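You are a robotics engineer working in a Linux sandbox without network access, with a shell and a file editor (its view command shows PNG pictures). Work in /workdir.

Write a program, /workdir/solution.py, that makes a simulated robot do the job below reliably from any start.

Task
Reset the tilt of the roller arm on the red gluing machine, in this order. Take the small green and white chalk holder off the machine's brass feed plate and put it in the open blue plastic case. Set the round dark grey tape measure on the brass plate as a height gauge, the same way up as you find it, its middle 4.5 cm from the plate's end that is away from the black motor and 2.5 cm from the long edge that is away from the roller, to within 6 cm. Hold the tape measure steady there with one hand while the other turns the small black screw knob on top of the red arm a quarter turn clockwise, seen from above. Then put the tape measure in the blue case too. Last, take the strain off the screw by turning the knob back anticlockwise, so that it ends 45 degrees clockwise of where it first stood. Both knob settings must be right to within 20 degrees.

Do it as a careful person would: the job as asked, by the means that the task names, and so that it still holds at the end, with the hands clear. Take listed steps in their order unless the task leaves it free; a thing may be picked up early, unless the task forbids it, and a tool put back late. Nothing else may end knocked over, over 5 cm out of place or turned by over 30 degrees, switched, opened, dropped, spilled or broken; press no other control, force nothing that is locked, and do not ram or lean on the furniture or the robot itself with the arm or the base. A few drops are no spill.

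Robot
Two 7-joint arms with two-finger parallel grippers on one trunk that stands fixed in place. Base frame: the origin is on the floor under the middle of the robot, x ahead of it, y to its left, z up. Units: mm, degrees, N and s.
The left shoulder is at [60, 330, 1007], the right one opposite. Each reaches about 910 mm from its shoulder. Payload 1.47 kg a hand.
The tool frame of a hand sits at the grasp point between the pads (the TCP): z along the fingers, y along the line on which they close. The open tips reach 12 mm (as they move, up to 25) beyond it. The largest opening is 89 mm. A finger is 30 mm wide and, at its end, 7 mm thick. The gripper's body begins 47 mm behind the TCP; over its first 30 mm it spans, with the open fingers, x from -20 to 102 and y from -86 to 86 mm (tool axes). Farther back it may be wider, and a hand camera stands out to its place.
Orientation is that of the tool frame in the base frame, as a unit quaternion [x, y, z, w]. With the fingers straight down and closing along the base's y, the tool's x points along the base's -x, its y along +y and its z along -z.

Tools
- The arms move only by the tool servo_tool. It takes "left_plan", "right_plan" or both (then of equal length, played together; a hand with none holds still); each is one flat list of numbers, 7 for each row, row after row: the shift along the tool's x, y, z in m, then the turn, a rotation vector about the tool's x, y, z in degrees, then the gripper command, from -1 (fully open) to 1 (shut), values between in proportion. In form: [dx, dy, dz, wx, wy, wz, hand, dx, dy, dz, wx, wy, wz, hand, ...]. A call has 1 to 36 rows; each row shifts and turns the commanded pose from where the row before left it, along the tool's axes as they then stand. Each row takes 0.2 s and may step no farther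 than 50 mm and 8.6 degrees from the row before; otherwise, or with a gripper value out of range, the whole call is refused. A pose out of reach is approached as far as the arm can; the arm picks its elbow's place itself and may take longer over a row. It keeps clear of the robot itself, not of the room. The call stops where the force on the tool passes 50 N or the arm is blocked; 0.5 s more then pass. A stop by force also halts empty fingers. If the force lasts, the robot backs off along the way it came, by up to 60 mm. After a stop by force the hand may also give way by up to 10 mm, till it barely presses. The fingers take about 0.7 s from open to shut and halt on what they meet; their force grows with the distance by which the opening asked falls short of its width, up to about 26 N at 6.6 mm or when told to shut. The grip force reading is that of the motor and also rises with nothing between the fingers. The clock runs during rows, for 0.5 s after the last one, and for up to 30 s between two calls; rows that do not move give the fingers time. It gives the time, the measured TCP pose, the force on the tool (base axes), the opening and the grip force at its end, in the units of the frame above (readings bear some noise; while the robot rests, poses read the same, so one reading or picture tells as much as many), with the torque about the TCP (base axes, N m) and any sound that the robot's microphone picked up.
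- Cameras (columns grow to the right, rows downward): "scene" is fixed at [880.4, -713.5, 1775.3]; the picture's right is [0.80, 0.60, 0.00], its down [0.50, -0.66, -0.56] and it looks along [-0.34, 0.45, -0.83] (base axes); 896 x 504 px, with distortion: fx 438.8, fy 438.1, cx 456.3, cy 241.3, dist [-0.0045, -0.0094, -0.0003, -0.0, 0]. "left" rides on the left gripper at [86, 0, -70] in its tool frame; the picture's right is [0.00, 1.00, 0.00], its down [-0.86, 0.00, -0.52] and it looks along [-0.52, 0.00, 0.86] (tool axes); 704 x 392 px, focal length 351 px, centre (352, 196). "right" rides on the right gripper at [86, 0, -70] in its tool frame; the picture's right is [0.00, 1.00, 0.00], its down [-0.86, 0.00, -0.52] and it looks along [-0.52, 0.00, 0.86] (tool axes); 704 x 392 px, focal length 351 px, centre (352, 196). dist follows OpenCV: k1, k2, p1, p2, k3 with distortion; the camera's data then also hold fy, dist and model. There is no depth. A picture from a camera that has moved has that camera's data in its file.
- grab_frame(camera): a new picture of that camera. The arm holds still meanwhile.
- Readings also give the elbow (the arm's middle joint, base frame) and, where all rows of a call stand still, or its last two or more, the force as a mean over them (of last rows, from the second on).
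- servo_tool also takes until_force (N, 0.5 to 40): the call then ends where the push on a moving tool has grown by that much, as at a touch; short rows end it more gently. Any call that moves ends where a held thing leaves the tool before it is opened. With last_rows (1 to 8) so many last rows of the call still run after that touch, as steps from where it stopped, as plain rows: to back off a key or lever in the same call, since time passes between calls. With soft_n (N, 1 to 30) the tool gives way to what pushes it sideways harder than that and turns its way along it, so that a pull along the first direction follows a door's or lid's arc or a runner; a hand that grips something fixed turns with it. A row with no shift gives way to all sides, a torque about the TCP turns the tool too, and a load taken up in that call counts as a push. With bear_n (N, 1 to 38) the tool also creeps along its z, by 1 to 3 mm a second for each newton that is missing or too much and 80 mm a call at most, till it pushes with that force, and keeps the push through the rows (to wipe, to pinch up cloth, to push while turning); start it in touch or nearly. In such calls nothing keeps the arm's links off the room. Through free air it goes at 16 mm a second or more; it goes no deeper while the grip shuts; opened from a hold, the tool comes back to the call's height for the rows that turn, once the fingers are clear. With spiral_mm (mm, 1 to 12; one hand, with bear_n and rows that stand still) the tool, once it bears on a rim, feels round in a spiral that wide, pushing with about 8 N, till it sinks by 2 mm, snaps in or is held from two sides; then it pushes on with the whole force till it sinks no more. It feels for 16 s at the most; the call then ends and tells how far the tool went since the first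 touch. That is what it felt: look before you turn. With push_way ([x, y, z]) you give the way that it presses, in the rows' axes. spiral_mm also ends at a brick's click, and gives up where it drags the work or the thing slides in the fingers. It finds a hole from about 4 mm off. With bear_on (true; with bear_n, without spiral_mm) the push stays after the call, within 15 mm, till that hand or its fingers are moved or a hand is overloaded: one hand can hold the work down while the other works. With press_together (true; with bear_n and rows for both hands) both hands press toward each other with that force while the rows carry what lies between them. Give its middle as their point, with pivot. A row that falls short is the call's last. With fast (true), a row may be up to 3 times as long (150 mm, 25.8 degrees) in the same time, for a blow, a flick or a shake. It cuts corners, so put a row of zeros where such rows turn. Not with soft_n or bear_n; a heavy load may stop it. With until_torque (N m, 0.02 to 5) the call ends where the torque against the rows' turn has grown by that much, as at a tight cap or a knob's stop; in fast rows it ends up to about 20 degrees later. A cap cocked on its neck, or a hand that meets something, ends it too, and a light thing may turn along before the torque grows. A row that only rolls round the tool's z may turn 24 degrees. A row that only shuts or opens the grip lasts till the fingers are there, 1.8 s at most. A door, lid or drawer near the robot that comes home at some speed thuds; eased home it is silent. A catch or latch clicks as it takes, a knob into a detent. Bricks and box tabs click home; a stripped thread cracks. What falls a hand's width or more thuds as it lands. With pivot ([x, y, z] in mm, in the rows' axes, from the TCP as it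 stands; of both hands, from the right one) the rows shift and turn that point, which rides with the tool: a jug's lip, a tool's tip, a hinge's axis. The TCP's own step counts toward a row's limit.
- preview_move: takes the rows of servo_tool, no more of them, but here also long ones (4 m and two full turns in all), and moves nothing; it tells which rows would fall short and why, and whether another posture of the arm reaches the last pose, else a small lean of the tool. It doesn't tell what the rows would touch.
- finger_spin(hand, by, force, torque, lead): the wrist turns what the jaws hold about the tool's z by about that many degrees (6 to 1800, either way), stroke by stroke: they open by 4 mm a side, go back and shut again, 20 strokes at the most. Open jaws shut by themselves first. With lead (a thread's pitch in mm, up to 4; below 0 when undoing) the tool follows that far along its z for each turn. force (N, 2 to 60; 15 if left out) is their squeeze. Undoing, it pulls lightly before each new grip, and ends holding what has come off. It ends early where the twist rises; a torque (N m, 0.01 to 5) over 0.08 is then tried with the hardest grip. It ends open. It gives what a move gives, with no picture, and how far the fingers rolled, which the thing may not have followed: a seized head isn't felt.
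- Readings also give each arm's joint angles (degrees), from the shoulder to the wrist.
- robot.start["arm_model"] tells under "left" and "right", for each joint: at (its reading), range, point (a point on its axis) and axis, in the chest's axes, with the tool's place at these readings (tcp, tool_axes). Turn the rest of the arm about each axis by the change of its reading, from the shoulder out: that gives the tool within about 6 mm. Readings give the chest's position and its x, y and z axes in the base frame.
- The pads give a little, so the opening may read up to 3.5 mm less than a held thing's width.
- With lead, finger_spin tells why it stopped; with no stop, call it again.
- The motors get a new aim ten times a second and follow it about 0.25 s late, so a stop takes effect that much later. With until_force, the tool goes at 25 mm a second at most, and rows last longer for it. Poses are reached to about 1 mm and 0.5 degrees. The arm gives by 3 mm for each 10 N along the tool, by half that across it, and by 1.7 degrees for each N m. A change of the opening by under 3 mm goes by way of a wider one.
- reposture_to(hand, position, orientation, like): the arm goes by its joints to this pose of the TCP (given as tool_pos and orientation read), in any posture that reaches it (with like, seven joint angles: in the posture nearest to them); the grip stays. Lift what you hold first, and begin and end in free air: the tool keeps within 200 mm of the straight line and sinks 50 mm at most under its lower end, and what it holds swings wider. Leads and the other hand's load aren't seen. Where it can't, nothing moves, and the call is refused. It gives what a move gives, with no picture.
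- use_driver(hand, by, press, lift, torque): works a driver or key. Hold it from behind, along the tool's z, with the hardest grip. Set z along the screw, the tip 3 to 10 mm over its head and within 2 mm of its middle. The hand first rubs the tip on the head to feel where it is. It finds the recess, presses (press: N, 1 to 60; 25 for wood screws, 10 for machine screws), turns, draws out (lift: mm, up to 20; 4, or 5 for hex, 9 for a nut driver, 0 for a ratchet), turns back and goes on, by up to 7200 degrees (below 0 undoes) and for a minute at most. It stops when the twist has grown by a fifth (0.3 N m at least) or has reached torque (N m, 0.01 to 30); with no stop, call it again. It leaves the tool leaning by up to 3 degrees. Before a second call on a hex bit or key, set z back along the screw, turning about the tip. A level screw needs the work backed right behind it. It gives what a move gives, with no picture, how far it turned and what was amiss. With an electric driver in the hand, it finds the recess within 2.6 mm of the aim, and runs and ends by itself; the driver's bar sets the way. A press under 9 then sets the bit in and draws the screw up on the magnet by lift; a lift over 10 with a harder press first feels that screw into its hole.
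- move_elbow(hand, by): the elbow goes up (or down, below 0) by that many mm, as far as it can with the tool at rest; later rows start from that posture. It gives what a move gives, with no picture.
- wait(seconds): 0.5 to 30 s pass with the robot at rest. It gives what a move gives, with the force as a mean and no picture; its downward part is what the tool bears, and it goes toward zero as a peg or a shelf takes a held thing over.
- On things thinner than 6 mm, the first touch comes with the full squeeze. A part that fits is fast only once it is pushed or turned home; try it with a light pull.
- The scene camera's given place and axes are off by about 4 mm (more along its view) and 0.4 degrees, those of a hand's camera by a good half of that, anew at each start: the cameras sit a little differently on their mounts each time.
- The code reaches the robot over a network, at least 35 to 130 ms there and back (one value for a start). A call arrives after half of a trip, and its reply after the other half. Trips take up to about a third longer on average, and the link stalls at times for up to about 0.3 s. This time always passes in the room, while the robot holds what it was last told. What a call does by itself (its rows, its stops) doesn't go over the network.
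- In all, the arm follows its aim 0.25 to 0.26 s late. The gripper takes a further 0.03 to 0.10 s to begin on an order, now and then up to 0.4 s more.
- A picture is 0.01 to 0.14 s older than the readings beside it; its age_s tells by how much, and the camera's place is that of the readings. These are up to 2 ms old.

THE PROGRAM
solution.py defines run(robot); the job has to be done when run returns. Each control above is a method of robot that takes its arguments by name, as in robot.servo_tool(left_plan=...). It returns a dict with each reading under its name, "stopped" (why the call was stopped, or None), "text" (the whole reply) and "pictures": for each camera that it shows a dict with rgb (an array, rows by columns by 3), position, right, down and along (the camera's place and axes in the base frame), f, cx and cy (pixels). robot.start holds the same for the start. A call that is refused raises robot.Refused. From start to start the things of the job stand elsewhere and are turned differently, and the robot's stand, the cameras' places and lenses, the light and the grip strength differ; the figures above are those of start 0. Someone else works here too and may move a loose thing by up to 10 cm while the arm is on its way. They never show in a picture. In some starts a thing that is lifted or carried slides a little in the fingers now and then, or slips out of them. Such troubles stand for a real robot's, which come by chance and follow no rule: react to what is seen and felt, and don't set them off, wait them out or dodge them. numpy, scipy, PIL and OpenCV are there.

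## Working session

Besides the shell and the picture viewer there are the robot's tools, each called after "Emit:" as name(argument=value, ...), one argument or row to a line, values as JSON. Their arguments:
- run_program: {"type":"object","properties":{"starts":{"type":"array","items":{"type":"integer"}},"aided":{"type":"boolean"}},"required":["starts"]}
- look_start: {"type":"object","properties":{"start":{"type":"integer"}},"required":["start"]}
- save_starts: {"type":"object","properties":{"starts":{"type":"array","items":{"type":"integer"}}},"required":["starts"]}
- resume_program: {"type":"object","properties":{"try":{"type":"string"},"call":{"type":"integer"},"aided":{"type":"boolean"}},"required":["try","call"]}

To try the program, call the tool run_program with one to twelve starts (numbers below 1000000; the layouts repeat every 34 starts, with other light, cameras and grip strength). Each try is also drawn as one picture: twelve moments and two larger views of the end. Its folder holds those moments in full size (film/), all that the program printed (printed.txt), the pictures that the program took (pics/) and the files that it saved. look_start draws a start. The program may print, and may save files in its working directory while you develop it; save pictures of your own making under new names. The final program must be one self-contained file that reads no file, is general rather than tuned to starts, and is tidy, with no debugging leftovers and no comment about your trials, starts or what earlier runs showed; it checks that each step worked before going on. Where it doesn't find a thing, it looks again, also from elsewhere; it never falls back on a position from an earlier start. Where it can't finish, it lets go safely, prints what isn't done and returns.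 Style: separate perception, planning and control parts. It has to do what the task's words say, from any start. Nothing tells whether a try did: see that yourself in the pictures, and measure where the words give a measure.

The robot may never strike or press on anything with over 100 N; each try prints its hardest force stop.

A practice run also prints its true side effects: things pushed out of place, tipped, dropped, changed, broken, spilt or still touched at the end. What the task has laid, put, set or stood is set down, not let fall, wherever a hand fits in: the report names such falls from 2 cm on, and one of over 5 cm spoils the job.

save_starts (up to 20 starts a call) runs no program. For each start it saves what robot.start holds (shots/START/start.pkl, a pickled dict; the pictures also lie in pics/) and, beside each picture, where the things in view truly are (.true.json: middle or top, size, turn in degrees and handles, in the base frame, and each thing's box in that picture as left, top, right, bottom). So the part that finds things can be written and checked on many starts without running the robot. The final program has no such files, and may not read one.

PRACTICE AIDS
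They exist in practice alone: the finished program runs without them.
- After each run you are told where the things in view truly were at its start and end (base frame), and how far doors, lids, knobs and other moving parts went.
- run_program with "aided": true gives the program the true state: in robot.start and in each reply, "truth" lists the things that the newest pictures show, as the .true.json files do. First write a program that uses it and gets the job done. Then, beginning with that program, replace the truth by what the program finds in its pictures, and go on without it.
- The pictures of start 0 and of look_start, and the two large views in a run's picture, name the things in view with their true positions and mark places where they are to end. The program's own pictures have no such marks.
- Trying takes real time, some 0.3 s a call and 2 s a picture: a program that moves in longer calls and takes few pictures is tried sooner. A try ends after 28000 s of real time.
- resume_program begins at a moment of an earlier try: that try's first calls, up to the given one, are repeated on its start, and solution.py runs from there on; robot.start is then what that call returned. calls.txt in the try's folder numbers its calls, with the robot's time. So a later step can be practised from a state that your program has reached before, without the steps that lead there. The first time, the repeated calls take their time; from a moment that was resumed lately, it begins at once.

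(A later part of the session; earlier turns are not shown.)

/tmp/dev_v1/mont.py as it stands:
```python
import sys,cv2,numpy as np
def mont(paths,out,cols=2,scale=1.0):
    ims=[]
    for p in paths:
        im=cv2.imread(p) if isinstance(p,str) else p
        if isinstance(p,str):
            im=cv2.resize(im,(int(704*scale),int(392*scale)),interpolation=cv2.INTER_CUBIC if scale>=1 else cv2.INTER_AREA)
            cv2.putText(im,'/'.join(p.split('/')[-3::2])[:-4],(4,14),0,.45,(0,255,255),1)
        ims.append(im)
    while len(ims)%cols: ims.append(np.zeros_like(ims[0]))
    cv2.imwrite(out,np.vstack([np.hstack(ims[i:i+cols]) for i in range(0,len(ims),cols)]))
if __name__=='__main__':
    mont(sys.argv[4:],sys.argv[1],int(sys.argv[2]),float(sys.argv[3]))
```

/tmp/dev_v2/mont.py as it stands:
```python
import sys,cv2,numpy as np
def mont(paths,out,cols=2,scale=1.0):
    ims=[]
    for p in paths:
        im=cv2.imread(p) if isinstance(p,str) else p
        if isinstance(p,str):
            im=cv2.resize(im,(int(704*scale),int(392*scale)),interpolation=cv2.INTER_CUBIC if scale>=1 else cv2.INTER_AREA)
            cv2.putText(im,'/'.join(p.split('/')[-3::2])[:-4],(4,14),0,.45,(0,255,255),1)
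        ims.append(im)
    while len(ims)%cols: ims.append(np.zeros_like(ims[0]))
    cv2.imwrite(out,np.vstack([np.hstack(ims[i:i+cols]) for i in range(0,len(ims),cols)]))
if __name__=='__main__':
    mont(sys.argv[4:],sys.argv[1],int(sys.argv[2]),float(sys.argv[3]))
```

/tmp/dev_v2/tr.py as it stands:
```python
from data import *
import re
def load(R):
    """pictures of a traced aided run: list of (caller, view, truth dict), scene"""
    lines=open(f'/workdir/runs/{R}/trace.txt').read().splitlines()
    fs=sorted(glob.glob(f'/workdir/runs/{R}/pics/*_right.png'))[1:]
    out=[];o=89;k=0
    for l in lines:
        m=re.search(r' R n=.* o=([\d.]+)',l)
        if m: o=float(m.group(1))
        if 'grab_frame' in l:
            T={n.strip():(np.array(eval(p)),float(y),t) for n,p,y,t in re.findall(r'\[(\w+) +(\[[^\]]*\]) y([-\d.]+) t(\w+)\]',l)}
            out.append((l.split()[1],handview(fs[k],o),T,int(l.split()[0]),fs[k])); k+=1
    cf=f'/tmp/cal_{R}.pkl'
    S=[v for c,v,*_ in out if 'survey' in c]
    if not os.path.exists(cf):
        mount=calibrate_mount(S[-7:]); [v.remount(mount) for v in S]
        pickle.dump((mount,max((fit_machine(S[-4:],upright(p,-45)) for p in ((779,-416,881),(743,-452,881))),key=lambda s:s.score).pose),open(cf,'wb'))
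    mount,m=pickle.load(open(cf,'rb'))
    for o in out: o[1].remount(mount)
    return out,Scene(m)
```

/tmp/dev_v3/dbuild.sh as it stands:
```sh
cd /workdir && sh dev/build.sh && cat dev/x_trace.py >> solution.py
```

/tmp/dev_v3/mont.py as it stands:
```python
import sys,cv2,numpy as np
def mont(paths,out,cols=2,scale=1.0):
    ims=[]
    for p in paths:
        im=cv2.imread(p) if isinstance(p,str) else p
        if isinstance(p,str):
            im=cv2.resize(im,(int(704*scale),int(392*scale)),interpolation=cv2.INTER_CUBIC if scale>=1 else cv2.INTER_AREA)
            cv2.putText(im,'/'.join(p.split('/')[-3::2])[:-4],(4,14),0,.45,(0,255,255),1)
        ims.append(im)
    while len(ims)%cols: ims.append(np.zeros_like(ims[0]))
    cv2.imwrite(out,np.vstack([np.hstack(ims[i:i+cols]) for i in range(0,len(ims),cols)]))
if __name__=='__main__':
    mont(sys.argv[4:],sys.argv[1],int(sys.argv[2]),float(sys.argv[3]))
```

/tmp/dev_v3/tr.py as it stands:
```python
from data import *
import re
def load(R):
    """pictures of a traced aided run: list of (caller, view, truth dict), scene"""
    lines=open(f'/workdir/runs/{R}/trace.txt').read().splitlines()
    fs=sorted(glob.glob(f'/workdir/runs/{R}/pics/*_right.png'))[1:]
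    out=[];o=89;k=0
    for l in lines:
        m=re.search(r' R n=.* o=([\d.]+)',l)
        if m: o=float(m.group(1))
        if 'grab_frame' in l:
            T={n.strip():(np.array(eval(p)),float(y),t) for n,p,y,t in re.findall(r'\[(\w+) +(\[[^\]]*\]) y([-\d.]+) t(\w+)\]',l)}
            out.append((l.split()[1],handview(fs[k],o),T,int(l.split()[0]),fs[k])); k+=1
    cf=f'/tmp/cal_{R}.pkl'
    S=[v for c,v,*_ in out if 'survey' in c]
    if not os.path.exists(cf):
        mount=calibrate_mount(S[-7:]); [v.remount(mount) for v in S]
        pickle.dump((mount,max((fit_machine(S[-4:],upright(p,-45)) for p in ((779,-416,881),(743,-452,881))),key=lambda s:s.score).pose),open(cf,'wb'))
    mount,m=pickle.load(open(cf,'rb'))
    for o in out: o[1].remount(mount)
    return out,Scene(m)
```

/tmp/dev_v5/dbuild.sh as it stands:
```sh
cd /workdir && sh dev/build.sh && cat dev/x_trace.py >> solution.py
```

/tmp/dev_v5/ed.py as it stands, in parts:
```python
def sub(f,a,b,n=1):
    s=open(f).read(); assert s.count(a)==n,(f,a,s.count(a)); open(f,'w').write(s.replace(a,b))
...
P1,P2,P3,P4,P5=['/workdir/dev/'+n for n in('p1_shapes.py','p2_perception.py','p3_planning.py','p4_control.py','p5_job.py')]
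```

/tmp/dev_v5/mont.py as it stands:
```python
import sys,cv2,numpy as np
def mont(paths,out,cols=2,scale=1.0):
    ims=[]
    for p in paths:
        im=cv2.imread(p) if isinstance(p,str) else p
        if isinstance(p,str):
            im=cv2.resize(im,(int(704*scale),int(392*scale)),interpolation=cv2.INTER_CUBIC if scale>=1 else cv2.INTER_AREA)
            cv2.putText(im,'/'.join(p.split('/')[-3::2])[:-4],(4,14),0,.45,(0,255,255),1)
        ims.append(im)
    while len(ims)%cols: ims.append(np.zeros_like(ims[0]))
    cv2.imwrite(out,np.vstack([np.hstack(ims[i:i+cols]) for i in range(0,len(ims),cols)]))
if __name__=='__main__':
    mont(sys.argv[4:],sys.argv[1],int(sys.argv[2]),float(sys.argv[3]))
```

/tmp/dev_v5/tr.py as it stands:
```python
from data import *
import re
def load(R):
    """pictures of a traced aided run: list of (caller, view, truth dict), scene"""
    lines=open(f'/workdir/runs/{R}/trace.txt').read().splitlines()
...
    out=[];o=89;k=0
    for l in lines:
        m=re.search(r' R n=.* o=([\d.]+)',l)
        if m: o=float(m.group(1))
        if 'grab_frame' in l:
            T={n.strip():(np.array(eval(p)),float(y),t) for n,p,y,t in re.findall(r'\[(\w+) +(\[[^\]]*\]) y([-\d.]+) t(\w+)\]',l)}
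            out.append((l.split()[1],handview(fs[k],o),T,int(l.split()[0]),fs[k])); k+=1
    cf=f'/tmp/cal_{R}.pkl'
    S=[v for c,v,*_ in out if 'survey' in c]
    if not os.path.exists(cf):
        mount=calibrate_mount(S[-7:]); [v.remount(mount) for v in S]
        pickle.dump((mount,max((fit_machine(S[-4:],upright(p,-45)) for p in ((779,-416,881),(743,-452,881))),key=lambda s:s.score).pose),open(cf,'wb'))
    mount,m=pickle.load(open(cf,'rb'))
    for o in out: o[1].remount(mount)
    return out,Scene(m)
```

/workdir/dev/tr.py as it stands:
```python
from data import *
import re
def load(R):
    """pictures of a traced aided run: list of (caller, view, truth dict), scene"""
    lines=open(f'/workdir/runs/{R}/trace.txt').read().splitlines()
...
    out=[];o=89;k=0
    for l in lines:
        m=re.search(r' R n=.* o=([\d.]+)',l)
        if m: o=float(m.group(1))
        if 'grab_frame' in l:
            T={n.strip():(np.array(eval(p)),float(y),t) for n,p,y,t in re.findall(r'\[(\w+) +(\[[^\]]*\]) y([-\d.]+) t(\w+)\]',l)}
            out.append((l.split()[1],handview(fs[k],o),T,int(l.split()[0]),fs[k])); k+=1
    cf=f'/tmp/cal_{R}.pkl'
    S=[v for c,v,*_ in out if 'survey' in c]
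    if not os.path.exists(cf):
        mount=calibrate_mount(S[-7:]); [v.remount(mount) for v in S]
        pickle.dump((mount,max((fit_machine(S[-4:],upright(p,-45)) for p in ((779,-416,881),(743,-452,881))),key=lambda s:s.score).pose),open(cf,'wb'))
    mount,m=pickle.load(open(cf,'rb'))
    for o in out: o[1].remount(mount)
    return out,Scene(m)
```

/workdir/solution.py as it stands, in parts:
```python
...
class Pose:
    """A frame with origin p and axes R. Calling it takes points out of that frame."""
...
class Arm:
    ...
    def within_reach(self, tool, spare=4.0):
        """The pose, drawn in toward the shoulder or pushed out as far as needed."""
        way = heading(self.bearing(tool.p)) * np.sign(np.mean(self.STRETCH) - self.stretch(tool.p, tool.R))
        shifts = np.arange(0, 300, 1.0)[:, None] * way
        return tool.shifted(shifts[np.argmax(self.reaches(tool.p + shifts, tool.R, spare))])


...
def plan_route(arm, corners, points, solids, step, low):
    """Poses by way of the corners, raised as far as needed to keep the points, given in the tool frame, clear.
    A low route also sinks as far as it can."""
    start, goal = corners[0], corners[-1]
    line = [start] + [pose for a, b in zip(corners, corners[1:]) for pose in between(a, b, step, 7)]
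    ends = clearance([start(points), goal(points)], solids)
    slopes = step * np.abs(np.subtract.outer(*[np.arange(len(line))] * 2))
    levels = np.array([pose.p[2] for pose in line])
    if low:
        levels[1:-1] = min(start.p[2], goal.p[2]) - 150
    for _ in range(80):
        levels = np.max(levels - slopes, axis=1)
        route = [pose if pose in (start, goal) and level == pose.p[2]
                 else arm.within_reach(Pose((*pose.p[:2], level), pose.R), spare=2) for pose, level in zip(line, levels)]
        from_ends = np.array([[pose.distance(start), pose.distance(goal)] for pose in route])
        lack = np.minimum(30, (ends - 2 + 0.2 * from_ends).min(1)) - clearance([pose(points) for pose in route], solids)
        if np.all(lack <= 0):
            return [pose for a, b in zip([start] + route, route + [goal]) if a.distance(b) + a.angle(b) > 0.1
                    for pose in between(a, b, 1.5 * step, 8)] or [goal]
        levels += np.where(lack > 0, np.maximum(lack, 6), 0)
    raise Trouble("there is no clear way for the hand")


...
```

```bash
cd /workdir/dev; cat fb.py; cat x_inject.py; cat ed.py
```

```text
# benchmark of note() on fallen things: python fb.py tape|chalk [part nparts]
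from tr import *
import itertools as it
key=sys.argv[1]; shape={'tape':Tape,'chalk':Chalk}[key]; part,parts=(int(sys.argv[2]),int(sys.argv[3])) if len(sys.argv)>3 else (0,1)
only=sys.argv[4:] 
runs=[os.path.basename(d) for d in sorted(glob.glob('/workdir/runs/0*')) if os.path.exists(d+'/trace.txt') and int(os.path.basename(d)[:3])>=17 and (not only or os.path.basename(d) in only)]
k=0; rng=np.random.default_rng(0)
for R in runs:
    txt=open(f'/workdir/runs/{R}/trace.txt').read()
    if not any(int(t)>15 for l in txt.splitlines() if 'look_from' in l for t in re.findall(r'\[%s +\[[^\]]*\] y[-\d.]+ t(\d+)'%key,l)): continue
    k+=1
    if k%parts!=part: continue
    try: out,sc=load(R)
    except Exception as e: print(R,'skip',e); continue
    seen={}
    def kind(o):
        c=o[0].split('<'); return (c[2] if len(c)>2 and c[1]=='look_from' else None, tuple(o[2][key][0]) if key in o[2] else None)
    for (c,pos),grp in it.groupby(out,kind):
        grp=list(grp)
        if c not in('look_closely','look_round','sweep') or pos is None or len(grp)<2 or pos[2]<700: continue
        p,yaw,t=grp[0][2][key]
        if int(t)<15 or seen.get((c,pos),0)>=1: continue
        seen[c,pos]=1
        if 'blue' in grp[0][2]: sc.things[Case]=upright(grp[0][2]['blue'][0],grp[0][2]['blue'][1])
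        W=[g[1] for g in grp[:3]]
        mid,half={'look_closely':(p+np.r_[rng.uniform(-40,40,2),0],160),'look_round':(p+np.r_[rng.uniform(-70,70,2),0],300),'sweep':(np.array([577,-142,720.]),450)}[c]
        t0=time.time(); got=None
        for n in ((2,3) if c=='look_closely' and len(W)>2 else (len(W),)):
            plain=next(filter(None,(find(s,shape,sc,mid,half) for s in ([[v] for v in W[:n]] if c=='look_closely' else [W]))),None)
            got=find_fallen(W[:n],shape,sc,mid,half,plain)
            if got: break
        d=got and np.linalg.norm(got.p-p)
        print(R,grp[0][3],c[5:10] or 'sweep',n,p.astype(int),'t',t,'->',('%s d%.0f yaw%.0f tilt%.0f'%('OK ' if d<(7 if key=='tape' else 9) else 'BAD',d,wrap(got.yaw-yaw),got.tilt)) if got else 'MISS','%.0fs'%(time.time()-t0),got and ('e%.2f'%likeness(W[:n],shape,got).score, key=='chalk' and [round(max(pattern_score([v],r.pattern,Chalk.unrolled(got)) for r in RESTS[Chalk]),2) for v in W[:n]]),flush=True)


# ---- dev only: drop the load on purpose / corrupt known poses, to exercise the recovery code
_rng, _left = None, {}
_servo0, _carry0 = Hand._servo, Job.carry


def _servo1(self, rows, **options):
    global _rng
    if _rng is None:
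        _rng = np.random.default_rng(int(self.robot.start["pictures"]["scene"]["rgb"].sum()) % 100000)
        _left.update({Chalk: 1, Tape: 3, "move": 1})
    if self.side == "right" and self.load and not options and len(rows) >= 12 and _left[self.load.shape] and _rng.random() < 0.7:
        _left[self.load.shape] -= 1
        k = int(_rng.integers(0, len(rows) - 6))
        wide = 1 - 2 * (self.load.width + 8) / 89
        rows = rows[:k + 5]
        plan = [float(v) for i, row in enumerate(rows) for v in (*row, wide if k <= i < k + 3 else 1.0)]
        print("INJECT drop", self.load.shape.__name__, "row", k, "call", self.robot._n + 1)
        self._read(self.robot.servo_tool(right_plan=plan))
        self._read(self.robot.servo_tool(right_plan=[0, 0, 0, 0, 0, 0, 1.0] * 2))
        return "injected"
    return _servo0(self, rows, **options)


Hand._servo = _servo1
_stow0 = plan_stow


def _lift1(self, _lift=Job.lift):
    _lift(self)
    if _left.get("move") and _rng.random() < 0.3:
        _left["move"] = 0
        self.scene.things[Case] = self.scene.things[Case].shifted(_rng.uniform(20, 90) * heading(_rng.uniform(0, 360)))
        print("INJECT case belief shifted, call", self.robot._n)


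Job.lift = _lift1
def sub(f,a,b,n=1):
    s=open(f).read(); assert s.count(a)==n,(f,a,s.count(a)); open(f,'w').write(s.replace(a,b))
def cut(f,a,b,new):
    s=open(f).read(); i=s.index(a); j=s.index(b,i) if b else len(s); open(f,'w').write(s[:i]+new+s[j:])
P1,P2,P3,P4,P5=['/workdir/dev/'+n for n in('p1_shapes.py','p2_perception.py','p3_planning.py','p4_control.py','p5_job.py')]
```

```bash
cd /workdir/dev; sed -i "s/key=='chalk' and \[round(max(pattern_score(\[v\],r.pattern,Chalk.unrolled(got)) for r in RESTS\[Chalk\]),2) for v in W\[:n\]\]/[round(likeness([v],shape,got).score,2) for v in W[:n]]/" fb.py; (python fb.py tape 0 2 > /tmp/fb0.txt 2>&1 & python fb.py tape 1 2 > /tmp/fb1.txt 2>&1 & wait); cat /tmp/fb0.txt /tmp/fb1.txt | sed 's/_start/:/' | cut -c1-130
```

```text
Still running in the background as job /tmp/bash_jobs.1000/9dba13d7341e (pid 8955).
```

```bash
cat /tmp/bash_jobs.1000/9dba13d7341e/stdout | sed 's/np.float64//g' | cut -c1-120
```

```text
022:11 67 close 2 [ 522 -125  736] t 90 -> OK  d1 yaw1 tilt90 29s ('e0.78', [0.7, 0.87])
025:50 94 close 2 [ 650 -227  760] t 71 -> OK  d0 yaw-0 tilt74 27s ('e0.81', [0.75, 0.89])
025:57 149 close 3 [ 554 -226  754] t 103 -> OK  d2 yaw3 tilt113 70s ('e0.66', [0.7, 0.71, 0.6])
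025:57 156 round 3 [ 554 -226  754] t 103 -> OK  d2 yaw4 tilt114 48s ('e0.67', [0.57, 0.77, 0.65])
025:57 164 sweep 3 [ 554 -226  754] t 103 -> OK  d4 yaw-170 tilt0 54s ('e0.63', [0.62, 0.64, 0.0])
025:57 265 close 2 [ 551 -238  755] t 116 -> OK  d3 yaw-2 tilt118 32s ('e0.72', [0.78, 0.66])
025:60 135 close 2 [ 474 -158  736] t 90 -> OK  d1 yaw0 tilt90 29s ('e0.80', [0.9, 0.72])
025:60 154 close 2 [ 460 -163  736] t 90 -> OK  d0 yaw0 tilt90 26s ('e0.76', [0.84, 0.69])
025:60 173 close 2 [ 458 -164  736] t 90 -> OK  d1 yaw2 tilt90 28s ('e0.72', [0.76, 0.68])
027:62 131 close 3 [ 385 -185  754] t 101 -> MISS 61s None
027:62 139 round 3 [ 385 -185  754] t 101 -> OK  d1 yaw-3 tilt98 41s ('e0.88', [-0.08, 0.91, np.float32(0.81)])
027:64 93 close 2 [ 631 -168  742] t 95 -> OK  d2 yaw-1 tilt97 27s ('e0.79', [0.77, 0.81])
027:64 123 close 2 [ 434 -144  736] t 90 -> OK  d1 yaw2 tilt90 29s ('e0.80', [0.81, 0.79])
027:64 144 close 2 [ 442 -142  736] t 90 -> OK  d1 yaw0 tilt90 27s ('e0.85', [0.87, 0.83])
027:68 155 close 2 [ 608 -188  754] t 103 -> OK  d1 yaw4 tilt100 27s ('e0.71', [0.63, 0.8])
027:68 164 round 3 [ 608 -188  754] t 103 -> OK  d3 yaw3 tilt108 55s ('e0.67', [0.58, 0.77, 0.65])
027:68 170 sweep 3 [ 608 -188  754] t 103 -> BAD d332 yaw116 tilt46 59s ('e0.61', [0.67, 0.0, 0.56])
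027:70 144 close 2 [ 681 -255  762] t 63 -> OK  d2 yaw0 tilt64 23s ('e0.86', [0.83, 0.87])
027:70 165 close 2 [ 630 -222  748] t 90 -> OK  d1 yaw1 tilt92 17s ('e0.81', [0.8, 0.82])
027:70 178 close 2 [ 619 -214  746] t 96 -> OK  d2 yaw-178 tilt98 24s ('e0.78', [0.76, 0.79])
027:70 191 close 2 [ 613 -200  743] t 94 -> OK  d3 yaw0 tilt98 23s ('e0.79', [0.77, 0.82])
027:70 213 close 2 [ 608 -151  736] t 90 -> OK  d1 yaw3 tilt90 25s ('e0.79', [0.82, 0.77])
017:0 70 close 2 [ 421 -122  736] t 90 -> OK  d1 yaw-0 tilt90 26s ('e0.77', [0.74, 0.79])
025:48 189 close 2 [ 696 -266  761] t 63 -> OK  d4 yaw180 tilt68 19s ('e0.88', [0.0, 0.88])
025:55 81 close 2 [ 576 -200  736] t 90 -> OK  d1 yaw-1 tilt90 28s ('e0.91', [0.89, 0.93])
025:55 107 close 2 [ 582 -140  763] t 90 -> OK  d2 yaw-1 tilt90 30s ('e0.81', [0.86, 0.77])
025:58 101 close 2 [ 707 -279  762] t 61 -> OK  d4 yaw0 tilt63 26s ('e0.87', [0.9, 0.84])
027:61 87 close 2 [ 510 -204  754] t 103 -> OK  d4 yaw-1 tilt99 24s ('e0.56', [0.58, 0.51])
027:63 63 close 3 [ 456 -167  754] t 101 -> MISS 63s None
027:63 71 round 3 [ 456 -167  754] t 101 -> MISS 54s None
027:63 79 sweep 3 [ 456 -167  754] t 101 -> BAD d10 yaw-1 tilt13 59s ('e0.77', [0.0, 0.81, 0.73])
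027:63 108 close 2 [ 311 -242  736] t 90 -> OK  d3 yaw-0 tilt90 27s ('e0.78', [0.8, 0.76])
027:63 136 close 2 [ 337 -236  736] t 90 -> OK  d3 yaw-1 tilt90 25s ('e0.77', [0.8, 0.74])
027:63 145 close 2 [ 398 -197  736] t 90 -> OK  d4 yaw-0 tilt90 19s ('e0.71', [0.68, 0.73])
027:65 213 close 2 [ 533 -242  736] t 90 -> OK  d4 yaw-177 tilt90 27s ('e0.68', [0.55, 0.78])
027:65 242 close 2 [ 383 -239  736] t 90 -> OK  d2 yaw-0 tilt90 27s ('e0.79', [0.85, 0.73])
027:65 264 close 2 [ 384 -240  736] t 90 -> OK  d2 yaw-0 tilt90 27s ('e0.77', [0.81, 0.73])
027:65 308 close 2 [ 385 -239  736] t 90 -> OK  d2 yaw-0 tilt90 25s ('e0.79', [0.84, 0.73])
027:65 343 close 2 [ 360 -215  736] t 90 -> OK  d3 yaw-0 tilt90 27s ('e0.79', [0.83, 0.75])
027:65 384 close 2 [ 359 -216  736] t 90 -> OK  d2 yaw-0 tilt90 26s ('e0.80', [0.85, 0.75])
027:65 406 close 2 [ 362 -215  736] t 90 -> OK  d3 yaw0 tilt90 26s ('e0.79', [0.84, 0.73])
027:65 430 close 2 [ 360 -216  736] t 90 -> OK  d2 yaw-0 tilt90 27s ('e0.81', [0.86, 0.75])
027:65 475 close 2 [ 361 -214  736] t 90 -> OK  d2 yaw1 tilt90 30s ('e0.79', [0.84, 0.74])
027:65 523 close 2 [ 357 -217  736] t 90 -> OK  d2 yaw0 tilt90 27s ('e0.80', [0.83, 0.77])
027:65 554 close 2 [ 360 -219  736] t 90 -> OK  d3 yaw0 tilt90 23s ('e0.80', [0.83, 0.76])
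027:65 578 close 2 [ 359 -215  736] t 90 -> OK  d2 yaw0 tilt90 23s ('e0.79', [0.84, 0.75])
027:65 645 close 2 [ 359 -217  736] t 90 -> OK  d3 yaw-0 tilt90 20s ('e0.79', [0.83, 0.74])
027:65 666 close 2 [ 358 -217  736] t 90 -> OK  d2 yaw0 tilt90 20s ('e0.79', [0.84, 0.74])
027:65 745 close 2 [ 358 -215  736] t 90 -> OK  d2 yaw-1 tilt90 26s ('e0.81', [0.86, 0.76])
027:65 804 close 2 [ 361 -216  736] t 90 -> OK  d2 yaw-0 tilt90 24s ('e0.80', [0.84, 0.74])
027:65 872 close 2 [ 358 -219  736] t 90 -> OK  d3 yaw0 tilt90 20s ('e0.80', [0.86, 0.74])
027:65 996 close 2 [ 360 -214  736] t 90 -> OK  d2 yaw0 tilt90 19s ('e0.79', [0.86, 0.72])
027:69 65 close 2 [534 -69 754] t 101 -> BAD d20 yaw-171 tilt30 20s ('e0.61', [0.6, 0.61])
027:69 72 round 3 [534 -69 754] t 101 -> BAD d24 yaw-159 tilt74 38s ('e0.69', [0.63, 0.74, 0.0])
027:69 104 close 2 [474 -77 754] t 101 -> OK  d2 yaw-3 tilt100 18s ('e0.72', [0.73, 0.7])
027:69 129 close 2 [415 -84 754] t 101 -> OK  d4 yaw-3 tilt96 15s ('e0.76', [0.7, 0.81])
027:72 92 close 2 [ 673 -246  763] t 67 -> OK  d1 yaw-2 tilt67 23s ('e0.80', [0.76, 0.84])
027:72 113 close 2 [ 673 -248  763] t 65 -> OK  d1 yaw0 tilt65 22s ('e0.86', [0.86, 0.85])
```

```bash
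cd /workdir/dev; cat pk.py; cat tr.py; grep -n "grab_frame" ../runs/027_start63/trace.txt | sed -n '12,22p' | cut -c1-170; python pk.py 027_start63:59 027_start63:61 027_start63:63 027_start69:63 027_start69:65 027_start62:131
```

```text
# python pk.py RUN call... : montage of the pictures of these calls
import sys,glob
from mont import mont
def picof(R,n):
    L=[l for l in open(f'/workdir/runs/{R}/trace.txt') if 'grab_frame' in l]
    fs=sorted(glob.glob(f'/workdir/runs/{R}/pics/*_right.png'),key=lambda f:int(f.split('/')[-1].split('_')[0]))[1:]
    return fs[[int(l.split()[0]) for l in L].index(n)]
if __name__=='__main__':
    mont([picof(*(lambda a:(a[0],int(a[1])))(x.split(':'))) for x in sys.argv[1:]],'/tmp/m.png',2,1.0)
from data import *
import re
def load(R):
    """pictures of a traced aided run: list of (caller, view, truth dict), scene"""
    lines=open(f'/workdir/runs/{R}/trace.txt').read().splitlines()
    fs=sorted(glob.glob(f'/workdir/runs/{R}/pics/*_right.png'),key=lambda f:int(f.split('/')[-1].split('_')[0]))[1:]
    out=[];o=89;k=0
    for l in lines:
        m=re.search(r' R n=.* o=([\d.]+)',l)
        if m: o=float(m.group(1))
        if 'grab_frame' in l:
            T={n.strip():(np.array(eval(p)),float(y),t) for n,p,y,t in re.findall(r'\[(\w+) +(\[[^\]]*\]) y([-\d.]+) t(\w+)\]',l)}
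            out.append((l.split()[1],handview(fs[k],o),T,int(l.split()[0]),fs[k])); k+=1
    cf=f'/tmp/cal_{R}.pkl'
    S=[v for c,v,*_ in out if 'survey' in c]
    if not os.path.exists(cf):
        mount=calibrate_mount(S[-7:]); [v.remount(mount) for v in S]
        pickle.dump((mount,max((fit_machine(S[-4:],upright(p,-45)) for p in ((779,-416,881),(743,-452,881))),key=lambda s:s.score).pose),open(cf,'wb'))
    mount,m=pickle.load(open(cf,'rb'))
    for o in out: o[1].remount(mount)
    return out,Scene(m)
33:33 look<last_look<stow grab_frame  [chalk [617.0, 10.0, 762.0] y61.0 t1] [blue  [639.0, 0.0, 724.0] y-69.0 tNone] [tape  [329.0, -214.0, 753.0] y-148.0 t1] [rolle -0.0
42:42 look<look_from<look_closely<locate<is_stowed grab_frame  [chalk [617.0, 9.0, 729.0] y61.0 t0] [blue  [639.0, 0.0, 724.0] y-69.0 tNone] [tape  [329.0, -214.0, 753.0]
44:44 look<look_from<look_closely<locate<set_gauge grab_frame  [chalk [617.0, 9.0, 729.0] y61.0 t0] [blue  [639.0, 0.0, 724.0] y-69.0 tNone] [tape  [329.0, -214.0, 753.0]
47:47 look<last_look<grip<fetch_tape<set_gauge grab_frame  [chalk [617.0, 9.0, 729.0] y61.0 t0] [blue  [639.0, 0.0, 724.0] y-69.0 tNone] [tape  [329.0, -214.0, 753.0] y-1
52:52 look<last_look<grip<fetch_tape<set_gauge grab_frame  [chalk [617.0, 9.0, 729.0] y61.0 t0] [blue  [639.0, 0.0, 724.0] y-69.0 tNone] [tape  [329.0, -214.0, 753.0] y-1
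63:63 look<look_from<look_closely<locate<set_gauge grab_frame  [chalk [617.0, 9.0, 729.0] y61.0 t0] [blue  [639.0, 0.0, 724.0] y-69.0 tNone] [tape  [456.0, -167.0, 754.0]
66:66 look<look_from<look_closely<locate<set_gauge grab_frame  [chalk [617.0, 9.0, 729.0] y61.0 t0] [blue  [639.0, 0.0, 724.0] y-69.0 tNone] [tape  [456.0, -167.0, 754.0]
69:69 look<look_from<look_closely<locate<set_gauge grab_frame  [chalk [617.0, 9.0, 729.0] y61.0 t0] [blue  [639.0, 0.0, 724.0] y-69.0 tNone] [tape  [456.0, -167.0, 754.0]
71:71 look<look_from<look_round<likely_places<locate grab_frame  [chalk [617.0, 9.0, 729.0] y61.0 t0] [blue  [639.0, 0.0, 724.0] y-69.0 tNone] [tape  [456.0, -167.0, 754.
73:73 look<look_from<look_round<likely_places<locate grab_frame  [chalk [617.0, 9.0, 729.0] y61.0 t0] [blue  [639.0, 0.0, 724.0] y-69.0 tNone] [tape  [456.0, -167.0, 754.
76:76 look<look_from<look_round<likely_places<locate grab_frame  [chalk [617.0, 9.0, 729.0] y61.0 t0] [blue  [639.0, 0.0, 724.0] y-69.0 tNone] [tape  [456.0, -167.0, 754.Traceback (most recent call last):
  File "/workdir/dev/pk.py", line 9, in <module>
    mont([picof(*(lambda a:(a[0],int(a[1])))(x.split(':'))) for x in sys.argv[1:]],'/tmp/m.png',2,1.0)
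          ~~~~~^^^^^^^^^^^^^^^^^^^^^^^^^^^^^^^^^^^^^^^^^^^^
  File "/workdir/dev/pk.py", line 7, in picof
    return fs[[int(l.split()[0]) for l in L].index(n)]
              ~~~~~~~~~~~~~~~~~~~~~~~~~~~~~~~~~~~~^^^
ValueError: 59 is not in list
```

```bash
cd /workdir/dev; grep -E "^(65|67|68|69|70) " ../runs/027_start69/trace.txt | grep grab | cut -c1-20; python pk.py 027_start63:63 027_start63:66 027_start63:69 027_start69:65 027_start62:131 027_start63:73
```

```text
65 look<look_from<lo
67 look<look_from<lo
70 look<look_from<lo
```

View /tmp/m.png

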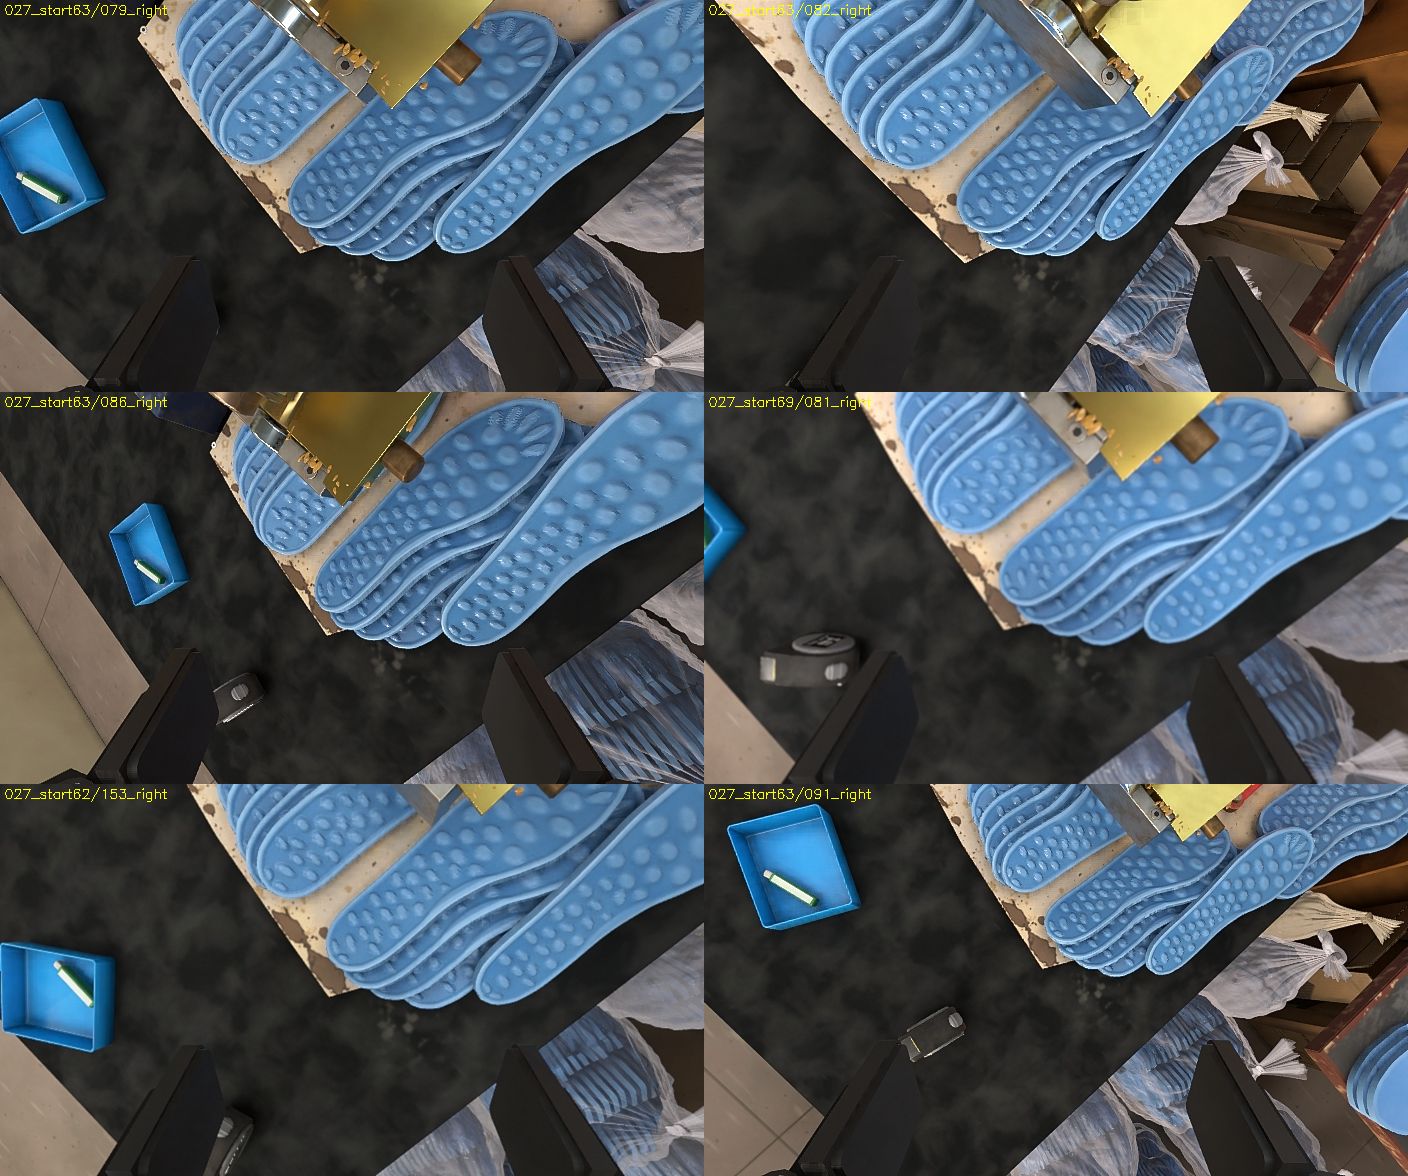

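```bash
cd /workdir/dev; python - <<'E'
from ed import *
sub(P3,"""        route = [pose if pose in (start, goal) and level == pose.p[2]
                 else arm.within_reach(Pose((*pose.p[:2], level), pose.R), spare=2) for pose, level in zip(line, levels)]
""","""        route = [pose if pose in (start, goal) and level == pose.p[2]
                 else arm.within_reach(Pose((*pose.p[:2], level), pose.R), spare=2)
                 for pose, level in zip(line, levels)]
""")
E
cd ..; sh dev/dbuild.sh; cat dev/x_inject.py >> solution.py
```

```text
(no output)
```

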